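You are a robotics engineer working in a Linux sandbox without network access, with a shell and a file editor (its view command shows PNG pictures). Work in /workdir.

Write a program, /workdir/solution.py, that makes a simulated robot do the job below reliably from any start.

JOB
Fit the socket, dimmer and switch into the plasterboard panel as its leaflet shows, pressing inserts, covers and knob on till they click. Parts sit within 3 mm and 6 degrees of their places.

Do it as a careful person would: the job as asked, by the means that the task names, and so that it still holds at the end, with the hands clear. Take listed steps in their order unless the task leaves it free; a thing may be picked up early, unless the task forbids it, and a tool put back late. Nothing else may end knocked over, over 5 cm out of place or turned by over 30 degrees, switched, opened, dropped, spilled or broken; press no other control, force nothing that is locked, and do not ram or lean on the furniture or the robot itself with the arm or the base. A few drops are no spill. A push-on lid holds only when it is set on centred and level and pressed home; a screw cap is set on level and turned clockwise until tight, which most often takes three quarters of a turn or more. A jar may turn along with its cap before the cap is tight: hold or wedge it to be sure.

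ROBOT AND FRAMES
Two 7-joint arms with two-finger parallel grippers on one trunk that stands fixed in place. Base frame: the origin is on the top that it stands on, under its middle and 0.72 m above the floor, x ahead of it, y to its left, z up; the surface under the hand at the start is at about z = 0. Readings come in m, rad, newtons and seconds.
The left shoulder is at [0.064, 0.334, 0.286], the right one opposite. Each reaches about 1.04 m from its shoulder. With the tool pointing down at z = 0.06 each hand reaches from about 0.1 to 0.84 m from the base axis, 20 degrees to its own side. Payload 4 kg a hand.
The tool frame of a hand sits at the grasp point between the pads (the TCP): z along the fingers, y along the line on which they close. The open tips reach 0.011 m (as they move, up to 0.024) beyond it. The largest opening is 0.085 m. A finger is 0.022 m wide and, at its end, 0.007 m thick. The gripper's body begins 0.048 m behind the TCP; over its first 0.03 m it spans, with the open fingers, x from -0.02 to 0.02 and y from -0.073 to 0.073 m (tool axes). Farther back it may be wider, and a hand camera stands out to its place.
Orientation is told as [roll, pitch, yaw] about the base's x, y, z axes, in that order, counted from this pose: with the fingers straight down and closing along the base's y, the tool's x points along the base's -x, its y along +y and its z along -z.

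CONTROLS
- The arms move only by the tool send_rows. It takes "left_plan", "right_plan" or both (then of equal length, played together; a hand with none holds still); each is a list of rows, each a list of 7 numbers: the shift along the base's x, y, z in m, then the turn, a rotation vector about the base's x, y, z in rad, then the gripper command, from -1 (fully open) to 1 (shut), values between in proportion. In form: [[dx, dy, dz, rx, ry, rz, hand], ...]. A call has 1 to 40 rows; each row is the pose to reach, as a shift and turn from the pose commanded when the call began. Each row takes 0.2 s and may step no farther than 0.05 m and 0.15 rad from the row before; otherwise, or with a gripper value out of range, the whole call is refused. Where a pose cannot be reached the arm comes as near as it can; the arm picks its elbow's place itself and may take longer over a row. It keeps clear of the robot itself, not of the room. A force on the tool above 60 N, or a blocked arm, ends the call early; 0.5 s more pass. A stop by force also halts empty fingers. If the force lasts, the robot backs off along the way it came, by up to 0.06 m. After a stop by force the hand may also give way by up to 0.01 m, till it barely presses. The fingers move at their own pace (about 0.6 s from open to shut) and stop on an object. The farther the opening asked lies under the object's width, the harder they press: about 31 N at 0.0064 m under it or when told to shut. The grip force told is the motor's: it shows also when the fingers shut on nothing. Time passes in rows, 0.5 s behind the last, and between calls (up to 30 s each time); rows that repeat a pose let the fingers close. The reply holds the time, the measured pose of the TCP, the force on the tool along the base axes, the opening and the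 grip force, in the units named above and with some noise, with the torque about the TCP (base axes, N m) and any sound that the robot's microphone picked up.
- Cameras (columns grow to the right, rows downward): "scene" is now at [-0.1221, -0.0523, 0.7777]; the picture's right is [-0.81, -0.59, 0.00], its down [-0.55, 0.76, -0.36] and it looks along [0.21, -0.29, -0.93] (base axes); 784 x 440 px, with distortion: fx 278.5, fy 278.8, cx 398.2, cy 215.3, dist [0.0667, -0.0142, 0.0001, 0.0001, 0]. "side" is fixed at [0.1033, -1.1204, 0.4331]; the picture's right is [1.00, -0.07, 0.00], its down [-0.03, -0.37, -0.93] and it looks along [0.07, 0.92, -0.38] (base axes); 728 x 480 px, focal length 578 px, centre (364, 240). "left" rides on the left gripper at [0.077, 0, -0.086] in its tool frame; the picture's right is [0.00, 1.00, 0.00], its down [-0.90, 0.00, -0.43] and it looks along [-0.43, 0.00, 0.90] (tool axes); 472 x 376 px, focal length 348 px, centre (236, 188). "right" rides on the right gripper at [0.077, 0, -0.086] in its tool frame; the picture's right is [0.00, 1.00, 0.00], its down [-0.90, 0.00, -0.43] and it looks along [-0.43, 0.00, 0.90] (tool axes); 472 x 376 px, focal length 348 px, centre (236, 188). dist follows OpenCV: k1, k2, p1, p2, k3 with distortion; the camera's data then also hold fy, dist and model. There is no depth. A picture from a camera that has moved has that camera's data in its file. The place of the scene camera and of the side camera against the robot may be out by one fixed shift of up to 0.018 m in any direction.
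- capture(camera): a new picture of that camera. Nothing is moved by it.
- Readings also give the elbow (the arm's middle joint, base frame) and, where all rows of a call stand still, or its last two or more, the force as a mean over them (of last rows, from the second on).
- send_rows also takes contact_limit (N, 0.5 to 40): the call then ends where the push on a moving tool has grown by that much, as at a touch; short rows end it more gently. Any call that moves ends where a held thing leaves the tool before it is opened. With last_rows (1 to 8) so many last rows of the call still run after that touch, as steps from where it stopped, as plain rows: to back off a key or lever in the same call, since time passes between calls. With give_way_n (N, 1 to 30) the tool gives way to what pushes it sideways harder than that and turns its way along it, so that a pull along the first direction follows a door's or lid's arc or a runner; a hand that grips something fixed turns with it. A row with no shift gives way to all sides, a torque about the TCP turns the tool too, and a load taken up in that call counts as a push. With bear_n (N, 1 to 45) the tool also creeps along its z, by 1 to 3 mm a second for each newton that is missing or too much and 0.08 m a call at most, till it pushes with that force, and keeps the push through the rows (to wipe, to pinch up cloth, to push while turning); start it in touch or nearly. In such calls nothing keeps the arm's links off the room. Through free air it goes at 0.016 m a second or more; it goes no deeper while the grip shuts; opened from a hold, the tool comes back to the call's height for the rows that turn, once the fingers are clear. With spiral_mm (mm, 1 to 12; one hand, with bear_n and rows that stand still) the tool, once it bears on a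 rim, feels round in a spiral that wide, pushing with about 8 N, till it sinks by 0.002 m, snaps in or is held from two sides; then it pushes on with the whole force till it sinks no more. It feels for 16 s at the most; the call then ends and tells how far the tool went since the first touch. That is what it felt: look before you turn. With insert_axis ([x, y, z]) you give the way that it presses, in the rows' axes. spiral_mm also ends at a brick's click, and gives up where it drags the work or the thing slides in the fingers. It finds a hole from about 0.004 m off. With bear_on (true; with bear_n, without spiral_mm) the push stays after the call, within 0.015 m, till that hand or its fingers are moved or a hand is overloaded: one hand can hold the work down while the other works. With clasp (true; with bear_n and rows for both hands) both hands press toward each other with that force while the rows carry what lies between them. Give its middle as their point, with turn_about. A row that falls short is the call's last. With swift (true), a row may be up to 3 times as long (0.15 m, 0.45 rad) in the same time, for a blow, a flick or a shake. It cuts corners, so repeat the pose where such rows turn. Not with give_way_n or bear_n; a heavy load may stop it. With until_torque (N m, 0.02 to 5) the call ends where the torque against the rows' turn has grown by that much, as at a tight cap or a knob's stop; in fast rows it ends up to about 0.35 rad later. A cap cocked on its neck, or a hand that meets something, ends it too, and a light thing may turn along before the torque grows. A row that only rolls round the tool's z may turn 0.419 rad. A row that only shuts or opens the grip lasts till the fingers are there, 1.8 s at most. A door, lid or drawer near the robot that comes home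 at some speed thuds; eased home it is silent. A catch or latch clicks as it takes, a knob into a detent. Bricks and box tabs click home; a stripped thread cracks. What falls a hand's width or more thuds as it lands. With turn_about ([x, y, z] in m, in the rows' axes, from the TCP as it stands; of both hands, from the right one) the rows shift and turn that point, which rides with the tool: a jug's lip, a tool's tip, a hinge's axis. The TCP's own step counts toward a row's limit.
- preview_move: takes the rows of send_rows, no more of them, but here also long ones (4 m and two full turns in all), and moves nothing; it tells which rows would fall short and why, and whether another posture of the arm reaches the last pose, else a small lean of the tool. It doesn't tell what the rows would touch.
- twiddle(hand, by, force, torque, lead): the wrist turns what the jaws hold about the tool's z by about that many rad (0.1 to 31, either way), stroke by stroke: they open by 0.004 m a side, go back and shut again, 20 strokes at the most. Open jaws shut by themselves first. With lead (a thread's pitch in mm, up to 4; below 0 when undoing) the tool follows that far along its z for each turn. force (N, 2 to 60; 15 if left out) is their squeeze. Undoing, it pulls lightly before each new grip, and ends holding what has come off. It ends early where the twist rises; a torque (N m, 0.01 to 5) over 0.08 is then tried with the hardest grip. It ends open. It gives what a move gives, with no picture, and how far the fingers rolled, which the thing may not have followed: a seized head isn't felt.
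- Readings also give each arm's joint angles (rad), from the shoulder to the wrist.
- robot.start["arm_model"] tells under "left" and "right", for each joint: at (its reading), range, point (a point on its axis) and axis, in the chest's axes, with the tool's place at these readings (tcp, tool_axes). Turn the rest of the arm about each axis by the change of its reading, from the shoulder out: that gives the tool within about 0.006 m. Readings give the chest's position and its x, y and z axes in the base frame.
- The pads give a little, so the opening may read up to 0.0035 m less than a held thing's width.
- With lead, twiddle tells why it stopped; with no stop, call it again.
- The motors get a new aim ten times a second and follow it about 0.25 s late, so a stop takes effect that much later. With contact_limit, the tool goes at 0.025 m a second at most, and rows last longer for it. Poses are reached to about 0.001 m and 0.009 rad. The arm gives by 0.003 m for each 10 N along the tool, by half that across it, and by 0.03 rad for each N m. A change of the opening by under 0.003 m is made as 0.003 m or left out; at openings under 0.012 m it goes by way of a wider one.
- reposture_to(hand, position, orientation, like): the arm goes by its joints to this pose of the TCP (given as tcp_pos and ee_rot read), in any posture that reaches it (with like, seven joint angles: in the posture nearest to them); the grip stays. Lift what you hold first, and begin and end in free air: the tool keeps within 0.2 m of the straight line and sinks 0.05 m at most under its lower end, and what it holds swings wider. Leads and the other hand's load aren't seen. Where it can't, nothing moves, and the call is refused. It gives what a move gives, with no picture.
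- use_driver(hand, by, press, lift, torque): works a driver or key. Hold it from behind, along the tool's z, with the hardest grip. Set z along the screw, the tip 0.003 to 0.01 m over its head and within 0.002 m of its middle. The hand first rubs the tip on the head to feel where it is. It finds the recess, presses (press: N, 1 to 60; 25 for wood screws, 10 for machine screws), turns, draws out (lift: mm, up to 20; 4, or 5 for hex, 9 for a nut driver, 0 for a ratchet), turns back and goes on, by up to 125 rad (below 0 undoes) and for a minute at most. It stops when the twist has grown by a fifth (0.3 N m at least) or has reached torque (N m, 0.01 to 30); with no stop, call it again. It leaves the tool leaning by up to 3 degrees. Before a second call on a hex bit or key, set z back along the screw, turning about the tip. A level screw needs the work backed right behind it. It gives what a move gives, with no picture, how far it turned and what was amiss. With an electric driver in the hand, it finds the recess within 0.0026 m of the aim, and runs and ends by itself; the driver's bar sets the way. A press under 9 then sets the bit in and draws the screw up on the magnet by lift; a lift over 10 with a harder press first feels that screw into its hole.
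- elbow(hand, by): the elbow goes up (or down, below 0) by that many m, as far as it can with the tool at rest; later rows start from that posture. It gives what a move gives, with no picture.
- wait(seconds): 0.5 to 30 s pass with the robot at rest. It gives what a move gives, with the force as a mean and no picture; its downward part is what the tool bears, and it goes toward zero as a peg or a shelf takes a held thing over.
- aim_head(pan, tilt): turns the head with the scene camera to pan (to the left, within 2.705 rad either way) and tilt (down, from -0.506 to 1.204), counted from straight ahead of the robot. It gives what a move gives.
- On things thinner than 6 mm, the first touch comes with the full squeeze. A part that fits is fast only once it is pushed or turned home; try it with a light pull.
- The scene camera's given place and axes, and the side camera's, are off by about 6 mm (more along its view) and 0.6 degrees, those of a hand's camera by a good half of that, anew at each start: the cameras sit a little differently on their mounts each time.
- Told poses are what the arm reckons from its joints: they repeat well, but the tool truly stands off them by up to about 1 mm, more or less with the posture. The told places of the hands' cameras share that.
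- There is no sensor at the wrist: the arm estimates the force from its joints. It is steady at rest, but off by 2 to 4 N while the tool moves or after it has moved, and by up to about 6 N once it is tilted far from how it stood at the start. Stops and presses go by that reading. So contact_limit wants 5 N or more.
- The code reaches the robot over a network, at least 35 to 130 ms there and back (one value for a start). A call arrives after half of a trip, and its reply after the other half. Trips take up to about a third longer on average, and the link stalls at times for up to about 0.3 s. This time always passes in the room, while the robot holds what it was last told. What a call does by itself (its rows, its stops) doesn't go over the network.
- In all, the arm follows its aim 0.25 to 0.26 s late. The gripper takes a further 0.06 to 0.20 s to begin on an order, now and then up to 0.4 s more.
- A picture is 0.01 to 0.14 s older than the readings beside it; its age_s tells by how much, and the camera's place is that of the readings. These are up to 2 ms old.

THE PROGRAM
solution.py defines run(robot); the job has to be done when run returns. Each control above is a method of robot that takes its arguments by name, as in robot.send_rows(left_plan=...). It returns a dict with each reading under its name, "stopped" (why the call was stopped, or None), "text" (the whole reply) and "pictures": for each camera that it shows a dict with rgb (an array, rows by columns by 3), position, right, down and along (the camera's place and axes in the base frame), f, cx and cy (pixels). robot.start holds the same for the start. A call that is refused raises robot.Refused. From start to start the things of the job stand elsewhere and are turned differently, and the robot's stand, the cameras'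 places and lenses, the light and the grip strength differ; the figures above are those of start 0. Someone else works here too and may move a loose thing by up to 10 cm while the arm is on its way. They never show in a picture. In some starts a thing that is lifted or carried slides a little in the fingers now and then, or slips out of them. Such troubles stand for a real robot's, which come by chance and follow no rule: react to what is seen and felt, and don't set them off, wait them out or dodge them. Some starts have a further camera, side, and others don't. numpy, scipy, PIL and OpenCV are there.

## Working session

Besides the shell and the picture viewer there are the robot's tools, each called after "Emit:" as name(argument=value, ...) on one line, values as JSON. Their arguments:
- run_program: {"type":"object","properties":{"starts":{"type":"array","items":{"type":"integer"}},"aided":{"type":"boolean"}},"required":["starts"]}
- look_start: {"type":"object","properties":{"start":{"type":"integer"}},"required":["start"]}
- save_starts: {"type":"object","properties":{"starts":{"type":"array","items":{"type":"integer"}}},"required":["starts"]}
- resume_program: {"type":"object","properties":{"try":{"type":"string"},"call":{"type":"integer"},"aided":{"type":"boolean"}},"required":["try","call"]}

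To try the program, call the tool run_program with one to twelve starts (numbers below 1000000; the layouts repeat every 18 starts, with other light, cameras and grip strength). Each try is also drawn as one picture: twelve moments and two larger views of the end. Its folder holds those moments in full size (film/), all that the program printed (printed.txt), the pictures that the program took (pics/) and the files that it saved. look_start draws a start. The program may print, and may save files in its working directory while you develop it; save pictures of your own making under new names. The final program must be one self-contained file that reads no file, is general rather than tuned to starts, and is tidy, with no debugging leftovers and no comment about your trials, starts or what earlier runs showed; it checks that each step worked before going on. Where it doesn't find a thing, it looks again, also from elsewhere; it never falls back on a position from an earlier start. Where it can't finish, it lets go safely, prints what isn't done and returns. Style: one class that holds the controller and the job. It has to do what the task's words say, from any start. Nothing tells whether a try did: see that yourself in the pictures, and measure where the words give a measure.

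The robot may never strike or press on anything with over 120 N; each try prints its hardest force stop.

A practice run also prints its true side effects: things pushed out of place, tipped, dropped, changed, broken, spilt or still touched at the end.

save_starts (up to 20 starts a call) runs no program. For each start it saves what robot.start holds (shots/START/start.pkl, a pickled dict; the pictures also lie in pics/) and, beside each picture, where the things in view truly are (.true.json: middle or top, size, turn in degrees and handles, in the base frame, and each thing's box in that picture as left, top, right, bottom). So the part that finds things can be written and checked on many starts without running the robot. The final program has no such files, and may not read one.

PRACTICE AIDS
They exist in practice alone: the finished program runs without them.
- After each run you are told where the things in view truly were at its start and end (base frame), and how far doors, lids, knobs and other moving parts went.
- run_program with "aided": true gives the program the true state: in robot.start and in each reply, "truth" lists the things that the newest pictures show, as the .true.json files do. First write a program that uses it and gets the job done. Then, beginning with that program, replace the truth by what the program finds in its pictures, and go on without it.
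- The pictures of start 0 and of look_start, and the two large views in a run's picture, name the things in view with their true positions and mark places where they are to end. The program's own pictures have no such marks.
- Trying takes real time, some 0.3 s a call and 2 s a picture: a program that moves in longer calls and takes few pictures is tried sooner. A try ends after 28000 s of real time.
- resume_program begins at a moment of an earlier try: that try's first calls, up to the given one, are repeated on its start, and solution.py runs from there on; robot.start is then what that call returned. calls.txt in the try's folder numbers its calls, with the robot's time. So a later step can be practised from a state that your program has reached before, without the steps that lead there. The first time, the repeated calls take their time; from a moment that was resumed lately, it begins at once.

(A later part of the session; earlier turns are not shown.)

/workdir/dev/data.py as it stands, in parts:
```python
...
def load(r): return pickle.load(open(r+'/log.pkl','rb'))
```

```bash
cd /workdir && awk '/== start \(.frame/{p=1} p' runs/018_start0/log.txt | cut -c1-250 | grep -v "^loose" | head -72
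```

```text
== start ('frame', 1)
  plan right frame [ 419.  -278.3    0.9] 89.9 cost 0.58 turn 180 lean -0.35 final
  travel #195 [ 419.  -274.2   78.1] -90.1 [0.39, 0.42, 0.08, 1.15, -0.35] j [ 0.   0.7 -0.6  2.   0.8  1.   0.4]
  measure True [ 0.4  0.3 -0.1] [ 1. -0.  1.] sup 1.00
  plan right frame [ 419.4 -278.     0.9] 90.0 cost 0.28 turn 180 lean -0.35 final
  measure True [-0.2 -0.3  0.2] [ 0. -0. -1.] sup 0.99
  measure True [ 0.2  0.4 -0. ] [ 0. -1. -0.] sup 0.98
  travel #206 [ 259.5 -276.3  123.3] -90.0 [0.26, 0.68, 0.13, 0.89, -0.35] j [ 0.   0.4 -0.8  2.4  0.6  0.9  0.3]
  held [-0.6  0.1 -0.6] [-7. -2.  3.] sup 0.92 top 0.13
  drift 7 [-0.3 -0.   0.1] [-0.  0.  1.] sup 0.85 n 299
   #212 t=332 {'contact_limit': 7} z=76.2 F [-1.8, -0.2, 1.5] w 0.0808 stopped in row 5 (right hand): the force on the tool changed by as much as  
  lower_in True [ 0.9 -0.2  0.1] [-0.  5.  2.]
  drift 7 [-0.2  0.1 -0.1] [1. 0. 1.] sup 0.90 n 352
  inspect [ 0.7  0.3 -0. ] [1. 3. 3.] sup 0.95 n 242
== ('frame', 1) True t=336 #216
== start ('socket cover', 0)
  travel #217 [ 340.6 -522.   326.1] 145.6 [0.34, -0.6, 0.35, 0.0, 0.0] j [-0.7  0.1 -0.2  1.7  0.   1.3 -0. ]
  travel #219 [ 468.6 -209.6  326.2] 120.0 [0.54, -0.89, 0.32, -0.16, 0.45] j [ 1.1  0.6  0.4  1.1 -0.3  1.1  0.3]
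  travel #222 [368.4 -36.1 334.8] 120.0 [0.39, -0.83, 0.34, -0.22, 0.3] j [ 1.1  0.2  0.4  1.6 -0.2  1.1  0.3]
  travel #225 [134.5 -82.2 335.9] 90.0 [0.37, -1.37, 0.36, -0.2, 0.15] j [ 1.5  0.2  0.2  1.6 -0.1  1.2  0.2]
  travel #228 [  17.8 -249.4  334.8] 75.0 [0.49, -1.61, 0.34, -0.22, 0.3] j [ 1.7  0.4  0.1  1.2 -0.1  1.2  0.3]
  infeasible [[0.61, -1.45, 0.32, -0.12, 0.45]] left hand would fall short: row 2, 3, 4, 5, 6, 7, 8, 9, 10 (row 2: the arm would meet the other arm; short by 0.016 m and 0.017 rad; no clear posture reaches the last pose from here)
  infeasible [[0.62, -1.54, 0.32, 0.23, 0.45]] left hand would fall short: row 2, 3, 4, 5, 6, 7, 8, 9, 10 (row 2: the arm would meet the other arm; short by 0.016 m and 0.052 rad; no clear posture reaches the last pose from here)
  infeasible [[0.63, -1.36, 0.32, -0.47, 0.45]] left hand would fall short: row 2, 3, 4, 5, 6, 7, 8, 9, 10 (row 2: the arm would meet the other arm; short by 0.019 m and 0.017 rad; another posture of the arm reaches the last pose)
  infeasible [[0.53, -1.43, 0.28, -0.14, 0.6]] left hand would fall short: row 2, 3, 4, 5, 6, 7, 8, 9, 10 (row 2: the arm would meet the other arm; short by 0.013 m and 0.035 rad; no clear posture reaches the last pose from here)
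  infeasible [[0.55, -1.29, 0.28, -0.54, 0.6]] left hand would fall short: row 2, 3, 4, 5, 6, 7, 8, 9, 10 (row 2: the arm would meet the other arm; short by 0.018 m and 0.017 rad; no clear posture reaches the last pose from here; it does with the too
  infeasible [[0.59, -1.14, 0.28, -0.17, 0.6]] left hand would fall short: row 2, 3, 4, 5, 6, 7, 8, 9, 10, 11, 12, 13, 14, 15, 16 (row 2: the arm would meet the other arm; short by 0.011 m and 0.017 rad; another posture of the arm reaches the last po
  infeasible [[0.62, -1.02, 0.28, -0.56, 0.6]] left hand would fall short: row 2, 3, 4, 5, 6, 7, 8, 9, 10, 11, 12, 13, 14, 15, 16 (row 2: the arm would meet the other arm; short by 0.013 m and 0.017 rad; another posture of the arm reaches the last po
  infeasible [[0.59, -1.27, 0.28, 0.23, 0.6]] left hand would fall short: row 2, 3, 4, 5, 6, 7, 8, 9, 10, 11, 12, 13, 14 (row 2: the arm would meet the other arm; short by 0.013 m and 0.035 rad; another posture of the arm reaches the last pose)
  infeasible [[0.62, -1.39, 0.28, 0.61, 0.6]] left hand would fall short: row 2, 3, 4, 5, 6, 7, 8, 9, 10, 11, 12, 13, 14 (row 2: the arm would meet the other arm; short by 0.014 m and 0.052 rad; another posture of the arm reaches the last pose)
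  infeasible [[0.62, -1.2, 0.28, 2.25, 0.0]] left hand would fall short: row 3, 4, 5, 6, 7, 8, 9, 10, 11, 12, 13, 14, 15, 16, 17, 18, 19, 20, 21, 22, 23, 24, 25, 26, 27, 28, 29, 30, 31, 32 (row 3: the arm would meet the other arm; short by 0.012 m an
  infeasible [[0.62, -1.2, 0.28, 1.98, 0.0]] left hand would fall short: row 3, 4, 5, 6, 7, 8, 9, 10, 11, 12, 13, 14, 15, 16, 17, 18, 19, 20, 21, 22, 23, 24, 25, 26, 27, 28, 29, 30 (row 3: the arm would meet the other arm; short by 0.013 m and 0.07 r
  infeasible [[0.57, -1.09, 0.27, 2.14, -0.15]] left hand would fall short: row 3, 4, 5, 6, 7, 8, 9, 10, 11, 12, 13, 14, 15, 16, 17, 18, 19, 20, 21, 22, 23, 24, 25, 26, 27, 28, 29, 30, 31, 32 (row 3: the arm would meet the other arm; short by 0.012 m
  infeasible [[0.61, -1.22, 0.28, 2.53, 0.0]] left hand would fall short: row 3, 4, 5, 6, 7, 8, 9, 10, 11, 12, 13, 14, 15, 16, 17, 18, 19, 20, 21, 22, 23, 24, 25, 26, 27, 28, 29, 30, 31, 32, 33, 34 (row 3: the arm would meet the other arm; short by 0
  infeasible [[0.63, -1.19, 0.28, 1.71, 0.0]] left hand would fall short: row 3, 4, 5, 6, 7, 8, 9, 10, 11, 12, 13, 14, 15, 16, 17, 18, 19, 20, 21, 22, 23, 24, 25, 26 (row 3: the arm would meet the other arm; short by 0.016 m and 0.087 rad; another po
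  infeasible [[0.55, -1.41, 0.18, 0.89, 0.3]] left hand would fall short: row 3, 4, 5, 6, 7, 8, 9, 10, 11, 12, 13, 14, 15, 16, 17, 18, 19, 20 (row 3: the arm would meet the other arm; short by 0.017 m and 0.105 rad; another posture of the arm reaches
  infeasible [[0.53, -1.37, 0.18, 0.58, 0.3]] left hand would fall short: row 2, 3, 4, 5, 6, 7, 8, 9, 10, 11, 12, 13, 14, 15, 16, 17, 18 (row 2: the arm would meet the other arm; short by 0.004 m and 0.017 rad; another posture of the arm reaches the 
  infeasible [[0.6, -1.32, 0.19, 0.8, 0.15]] left hand would fall short: row 2, 3, 4, 5, 6, 7, 8, 9, 10, 11, 12, 13, 14, 15, 16, 17, 18, 19, 20 (row 2: the arm would meet the other arm; short by 0.005 m and 0.017 rad; another posture of the arm reach
  infeasible [[0.58, -1.44, 0.18, 1.18, 0.3]] left hand would fall short: row 3, 4, 5, 6, 7, 8, 9, 10, 11, 12, 13, 14, 15, 16, 17, 18, 19, 20, 21, 22, 23, 24 (row 3: the arm would meet the other arm; short by 0.012 m and 0.07 rad; another posture of 
  infeasible [[0.47, -1.44, 0.15, 0.66, 0.45]] left hand would fall short: row 3, 4, 5, 6, 7, 8, 9, 10, 11, 12, 13, 14, 15, 16, 17, 18 (row 3: the arm would meet the other arm; short by 0.015 m and 0.087 rad; another posture of the arm reaches the la
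  infeasible [[0.54, -1.13, 0.27, -0.71, 0.3]] left hand would fall short: row 2, 3, 4, 5, 6, 7, 8, 9, 10, 11, 12 (row 2: the arm would meet the other arm; short by 0.014 m and 0.0 rad; another posture of the arm reaches the last pose)
  infeasible [[0.57, -1.09, 0.27, -1.01, 0.3]] left hand would fall short: row 2, 3, 4, 5, 6, 7, 8, 9, 10, 11, 12 (row 2: the arm would meet the other arm; short by 0.014 m and 0.017 rad; another posture of the arm reaches the last pose)
  infeasible [[0.48, -1.02, 0.24, -0.81, 0.45]] left hand would fall short: row 2, 3, 4, 5, 6, 7, 8, 9, 10, 11, 12 (row 2: the arm would meet the other arm; short by 0.015 m and 0.0 rad; another posture of the arm reaches the last pose)
  infeasible [[0.61, -1.2, 0.28, -0.89, 0.15]] left hand would fall short: row 2, 3, 4, 5, 6, 7, 8, 9, 10, 11, 12 (row 2: the arm would meet the other arm; short by 0.012 m and 0.017 rad; another posture of the arm reaches the last pose)
  infeasible [[0.52, -1.18, 0.27, -0.39, 0.3]] left hand would fall short: row 2, 3, 4, 5, 6, 7, 8, 9, 10, 11, 12 (row 2: the arm would meet the other arm; short by 0.013 m and 0.017 rad; another posture of the arm reaches the last pose)
  infeasible [[0.64, -1.27, 0.19, -2.13, 0.0]] left hand would fall short: row 3, 4, 5, 6, 7, 8, 9, 10, 11, 12, 13, 14, 15, 16, 17, 18, 19, 20, 21, 22, 23, 24 (row 3: the arm would meet the other arm; short by 0.004 m and 0.07 rad; another posture of
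  infeasible [[0.63, -1.27, 0.19, -2.4, 0.0]] left hand would fall short: row 3, 4, 5, 6, 7, 8, 9, 10, 11, 12, 13, 14, 15, 16, 17, 18, 19, 20, 21, 22, 23, 24, 25, 26 (row 3: the arm would meet the other arm; short by 0.002 m and 0.07 rad; another pos
  infeasible [[0.64, -1.27, 0.19, -1.87, 0.0]] left hand would fall short: row 3, 4, 5, 6, 7, 8, 9, 10, 11, 12, 13, 14, 15, 16, 17, 18, 19, 20 (row 3: the arm would meet the other arm; short by 0.008 m and 0.105 rad; another posture of the arm reache
  infeasible [[0.68, -1.18, 0.19, -2.22, 0.15]] left hand would fall short: row 3, 4, 5, 6, 7, 8, 9, 10, 11, 12, 13, 14, 15, 16, 17, 18, 19, 20, 21, 22, 23, 24 (row 3: the arm would meet the other arm; short by 0.006 m and 0.087 rad; another posture 
  infeasible [[0.58, -1.35, 0.19, -2.31, -0.15]] left hand would fall short: row 4, 5, 6, 7, 8, 9, 10, 11, 12, 13, 14, 15, 16, 17, 18, 19, 20, 21, 22, 23, 24 (row 4: the arm would meet the other arm; short by 0.009 m and 0.122 rad; another posture of
  RECOVER #258 pic 49  w 0.0852 [  17.8 -249.7  335. ] 75.1 sup 0.10 RuntimeError: the panel was not seen well enough
  plan left socket cover [271.4  78.1   1.1] 11.1 cost 1.01 turn 90 lean -0.28 final
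  travel #262 [272.5  72.7  87.3] 101.1 [0.41, -0.98, 0.1, -0.4, -0.28] j [ 1.2  0.6  0.3  2.  -0.   0.9  0.5]
  measure False [0. 0. 0.] [0. 0. 0.] sup 0.45
  travel #265 [ 488.3 -201.4  326.2] 105.0 [0.56, -0.8, 0.32, -0.51, 0.45] j [ 0.9  0.6  0.2  1.  -0.4  1.1  0.7]
  travel #268 [376.2 -32.9 334.8] 105.0 [0.4, -0.75, 0.34, -0.56, 0.3] j [ 0.9  0.2  0.2  1.6 -0.2  1.1  0.7]
  travel #271 [157.2 -41.2 334.8] 45.0 [0.35, -1.08, 0.34, -1.27, 0.3] j [ 1.   0.1 -0.1  1.7 -0.3  1.3  1.3]
  infeasible [[0.55, -1.47, 0.34, -1.15, 0.3]] left hand would fall short: row 9, 10, 11, 12 (row 9: the arm would meet the other arm; short by 0.026 m and 0.017 rad; no clear posture reaches the last pose from here; it does with the tool turned by [
  infeasible [[0.58, -1.45, 0.34, -1.43, 0.3]] left hand would fall short: row 8, 9, 10, 11, 12 (row 8: the arm would meet the other arm; short by 0.008 m and 0.017 rad; no clear posture reaches the last pose from here)
  infeasible [[0.52, -1.5, 0.34, -0.86, 0.3]] left hand would fall short: row 9, 10, 11, 12 (row 9: the arm would meet the other arm; short by 0.014 m and 0.0 rad; no clear posture reaches the last pose from here; it does with the tool turned by [-0.
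  infeasible [[0.61, -1.45, 0.34, -1.69, 0.3]] left hand would fall short: row 8, 9, 10, 11, 12 (row 8: the arm would meet the other arm; short by 0.019 m and 0.052 rad; no clear posture reaches the last pose from here)
  infeasible [[0.5, -1.55, 0.34, -0.55, 0.3]] left hand would fall short: row 10, 11, 12 (row 10: the arm would meet the other arm; short by 0.02 m and 0.017 rad; no clear posture reaches the last pose from here; it does with the tool turned by [-0.1
  infeasible [[0.63, -1.36, 0.32, -0.47, 0.45]] left hand would fall short: row 10, 11, 12, 13, 14, 15, 16 (row 10: the arm would meet the other arm; short by 0.004 m and 0.0 rad; another posture of the arm reaches the last pose)
  infeasible [[0.61, -1.45, 0.32, -0.12, 0.45]] left hand would fall short: row 10, 11, 12, 13, 14, 15, 16 (row 10: the arm would meet the other arm; short by 0.034 m and 0.07 rad; no clear posture reaches the last pose from here)
  travel #281 [ 199.3 -384.7  310.3] 60.0 [0.61, -1.19, 0.28, -0.91, 0.6] j [ 1.2  0.8 -0.   0.9 -0.5  1.1  1. ]
  travel #284 [ 384.5 -367.3  310.3] 90.0 [0.62, -1.02, 0.28, -0.56, 0.6] j [ 1.1  0.8  0.1  0.8 -0.5  1.1  0.7]
  travel #287 [ 280.4 -244.3  255. ] -120.0 [0.62, -1.2, 0.28, 2.25, 0.0] j [ 1.5  0.9  0.8  0.8 -0.6  1.6 -2. ]
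  travel #290 [ 226.3 -261.3  166. ] 150.0 [0.55, -1.41, 0.18, 0.89, 0.3] j [ 1.7  0.8  0.6  1.4 -0.2  0.9 -0.7]
  travel #293 [ 268.6 -246.6  256. ] 75.0 [0.54, -1.13, 0.27, -0.71, 0.3] j [ 1.2  0.6  0.1  1.2 -0.3  1.1  0.8]
  travel #296 [ 247.8 -277.3  170. ] -15.0 [0.64, -1.27, 0.19, -2.13, 0.0] j [ 1.2  0.9 -0.2  0.9  0.2  1.4  2.1]
calibrated left 9 [ 259.3 -278.5    1.8] -89.8 [ 3.2 -0.4 -6.9] [-5.  2. -2.]
  travel #299 [267.8  72.  276.9] 60.0 [0.32, -0.76, 0.3, -1.34, 0.15] j [ 0.8  0.1  0.   1.9 -0.2  1.1  1.4]
```

```bash
cd /workdir && awk '/calibrated left/{p=1} p' runs/018_start0/log.txt | cut -c1-200 | grep -v -E "^loose|infeasible" | head -40; python - <<'E'
import pickle,numpy as np
for s in (0,1,8,16,17):
    d=pickle.load(open(f'/workdir/shots/{s}/start.pkl','rb')); print(s,d['left_tcp_pos'],d['right_tcp_pos'],d['head pan, tilt'])
E
```

```text
calibrated left 9 [ 259.3 -278.5    1.8] -89.8 [ 3.2 -0.4 -6.9] [-5.  2. -2.]
  travel #299 [267.8  72.  276.9] 60.0 [0.32, -0.76, 0.3, -1.34, 0.15] j [ 0.8  0.1  0.   1.9 -0.2  1.1  1.4]
  plan left socket cover [270.8  79.7   1.9] 11.2 cost 1.01 turn 90 lean -0.28 final
  travel #302 [271.8  74.3  88.1] 101.2 [0.41, -0.98, 0.1, -0.4, -0.28] j [1.  0.6 0.1 2.  0.1 0.9 0.4]
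  plan left socket cover [271.8  78.1   1.9] 11.2 cost 0.71 turn 90 lean -0.28 final
  measure True [ 0.1 -0.1  0.1] [1. 0. 4.] sup 0.89
  measure True [-0.  -0.   0.1] [ 1.  0. -0.] sup 0.86
  travel #317 [ 259.5 -215.   118.3] 90.0 [0.66, -1.26, 0.13, -0.31, -0.28] j [1.3 1.  0.  0.8 0.1 1.5 0.3]
  held [-0.3 -0.   0.4] [10.  2. -1.] sup 0.88 top 0.14
  drift 1 [1.1 0.4 0.4] [-0. -0.  4.] sup 0.96 n 96
   #323 t=454 {'contact_limit': 7} z=100.0 F [0.4, -0.3, 0.7] w 0.0553 stopped in row 5 (left hand): the force on the tool changed by as much as w 
   #324 t=459 {'bear_n': 10, 'spiral_mm': 4, 'insert_axis': [0, 0, -1]} z=90.2 F [-0.4, -0.2, 2.9] w 0.0553 stopped in row 5 (left hand): it sank and bears again, or is held from two  
  lower_in True [-0.6 -0.   4.5] [-6.  2. -7.]
   #329 t=467 {'contact_limit': 22} z=94.5 F [-1.1, 0.6, 4.0] w 0.0547 stopped in row 12 (left hand): the force on the tool changed by as much as  
   SHORT [  0.   -0.2 -15. ] [ 5. -0.  0.] [0.65, -1.26, 0.09, -0.32, -0.25] [1.251, 1.023, -0.01, 0.911, 0.084, 1.445, 0.297]
   SHORT [ -0.1   0.  -15.5] [ 5. -0.  0.] [0.65, -1.26, 0.09, -0.32, -0.25] [1.25, 1.019, -0.012, 0.92, 0.084, 1.436, 0.297]
  pressed False sank 1.8
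   SHORT [ 0.3 -0.5 31.3] [-14.   4.   3.] [0.65, -1.26, 0.15, -0.32, -0.24] [1.253, 1.014, -0.016, 0.888, 0.093, 1.485, 0.295]
  drift 8 [0. 0. 0.] [0. 0. 0.] sup 0.48 n 145
  RECOVER #335 pic 65  w 0.0852 [ 260.1 -214.7  106.6] 89.6 sup 0.84 RuntimeError: it is not home
  plan left socket cover [ 259.9 -208.5   62.3] 0.6 cost 0.03 turn 90 lean 0.00 final
  travel #339 [ 260.  -208.8  146.2] 90.6 [0.58, -1.22, 0.17, -0.34, -0.01] j [ 1.2  0.8 -0.1  1.2  0.   1.2  0.3]
  measure True [-0.1  0.2 -0.1] [-0. -0.  0.] sup 0.97
  plan left socket cover [ 259.7 -208.3   62.1] 0.6 cost -0.27 turn 90 lean 0.00 final
  measure True [0.1 0.1 0.1] [ 0.  0. -6.] sup 0.80
  measure True [ 0.  -0.3  0. ] [ 0.  0. -1.] sup 0.81
  travel #354 [ 259.  -207.5  116.8] 90.2 [0.57, -1.22, 0.14, -0.35, 0.0] j [ 1.2  0.8 -0.1  1.3  0.1  1.1  0.3]
  held [ 0.3 -0.2  0. ] [ 0. -0.  1.] sup 0.90 top 0.14
  drift 1 [0.7 1.3 0.3] [-0. -0.  5.] sup 0.91 n 89
   #360 t=507 {'contact_limit': 7} z=97.7 F [-1.0, -0.6, 1.4] w 0.0547 stopped in row 5 (left hand): the force on the tool changed by as much as w 
   #361 t=510 {'bear_n': 10, 'spiral_mm': 4, 'insert_axis': [0, 0, -1]} z=88.1 F [0.1, 1.3, 2.7] w 0.0547 stopped in row 5 (left hand): it sank and bears again, or is held from two  
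  lower_in True [ 0.1 -2.   3.4] [6. 5. 0.]
  RECOVER #365 pic 69  w 0.0 [ 260.4 -208.    92.8] 90.3 sup 0.91 RuntimeError: the fingers did not close on it again
  travel #369 [ 259.7 -173.9  274.8] 90.0 [0.46, -1.12, 0.28, -0.45, 0.3] j [ 1.   0.4 -0.2  1.5 -0.1  1.   0.4]
  travel #372 [ 259.3 -244.2  276.7] 90.0 [0.52, -1.18, 0.29, -0.39, 0.3] j [ 1.1  0.5 -0.2  1.3 -0.   1.   0.4]
  travel #375 [ 470.4 -245.4  274.8] 105.0 [0.62, -0.9, 0.28, -0.41, 0.3] j [ 0.9  0.8 -0.1  0.8 -0.1  1.3  0.4]
  travel #378 [387.5 -73.3 274.8] 105.0 [0.44, -0.8, 0.28, -0.51, 0.3] j [ 0.7  0.4 -0.1  1.6 -0.1  0.9  0.5]
  travel #381 [210.3 -29.7 274.8] 90.0 [0.31, -1.06, 0.28, -0.51, 0.3] j [ 0.8  0.1 -0.3  2.  -0.2  0.9  0.6]
  travel #384 [  69.9 -149.9  274.8] 75.0 [0.39, -1.49, 0.28, -0.35, 0.3] j [ 1.2  0.3 -0.4  1.7  0.   0.9  0.3]
  travel #392 [ 229.7 -420.5  266.6] 75.0 [0.65, -1.25, 0.26, -0.58, 0.45] j [ 1.2  1.  -0.4  0.6  0.1  1.2  0.5]
0 [0.4578, -0.0384, 0.3677] [0.1707, -0.662, 0.3392] [-0.944, 1.201]
1 [0.5417, -0.0437, 0.2988] [0.3999, -0.4832, 0.292] [-0.445, 1.131]
8 [0.4529, -0.0795, 0.3628] [0.4184, -0.6252, 0.2843] [-0.78, 1.047]
16 [0.4544, -0.0667, 0.3679] [0.4828, -0.5359, 0.2855] [-0.445, 1.098]
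17 [0.5463, 0.36, 0.2786] [0.4419, -0.1267, 0.3359] [0.115, 1.066]
```

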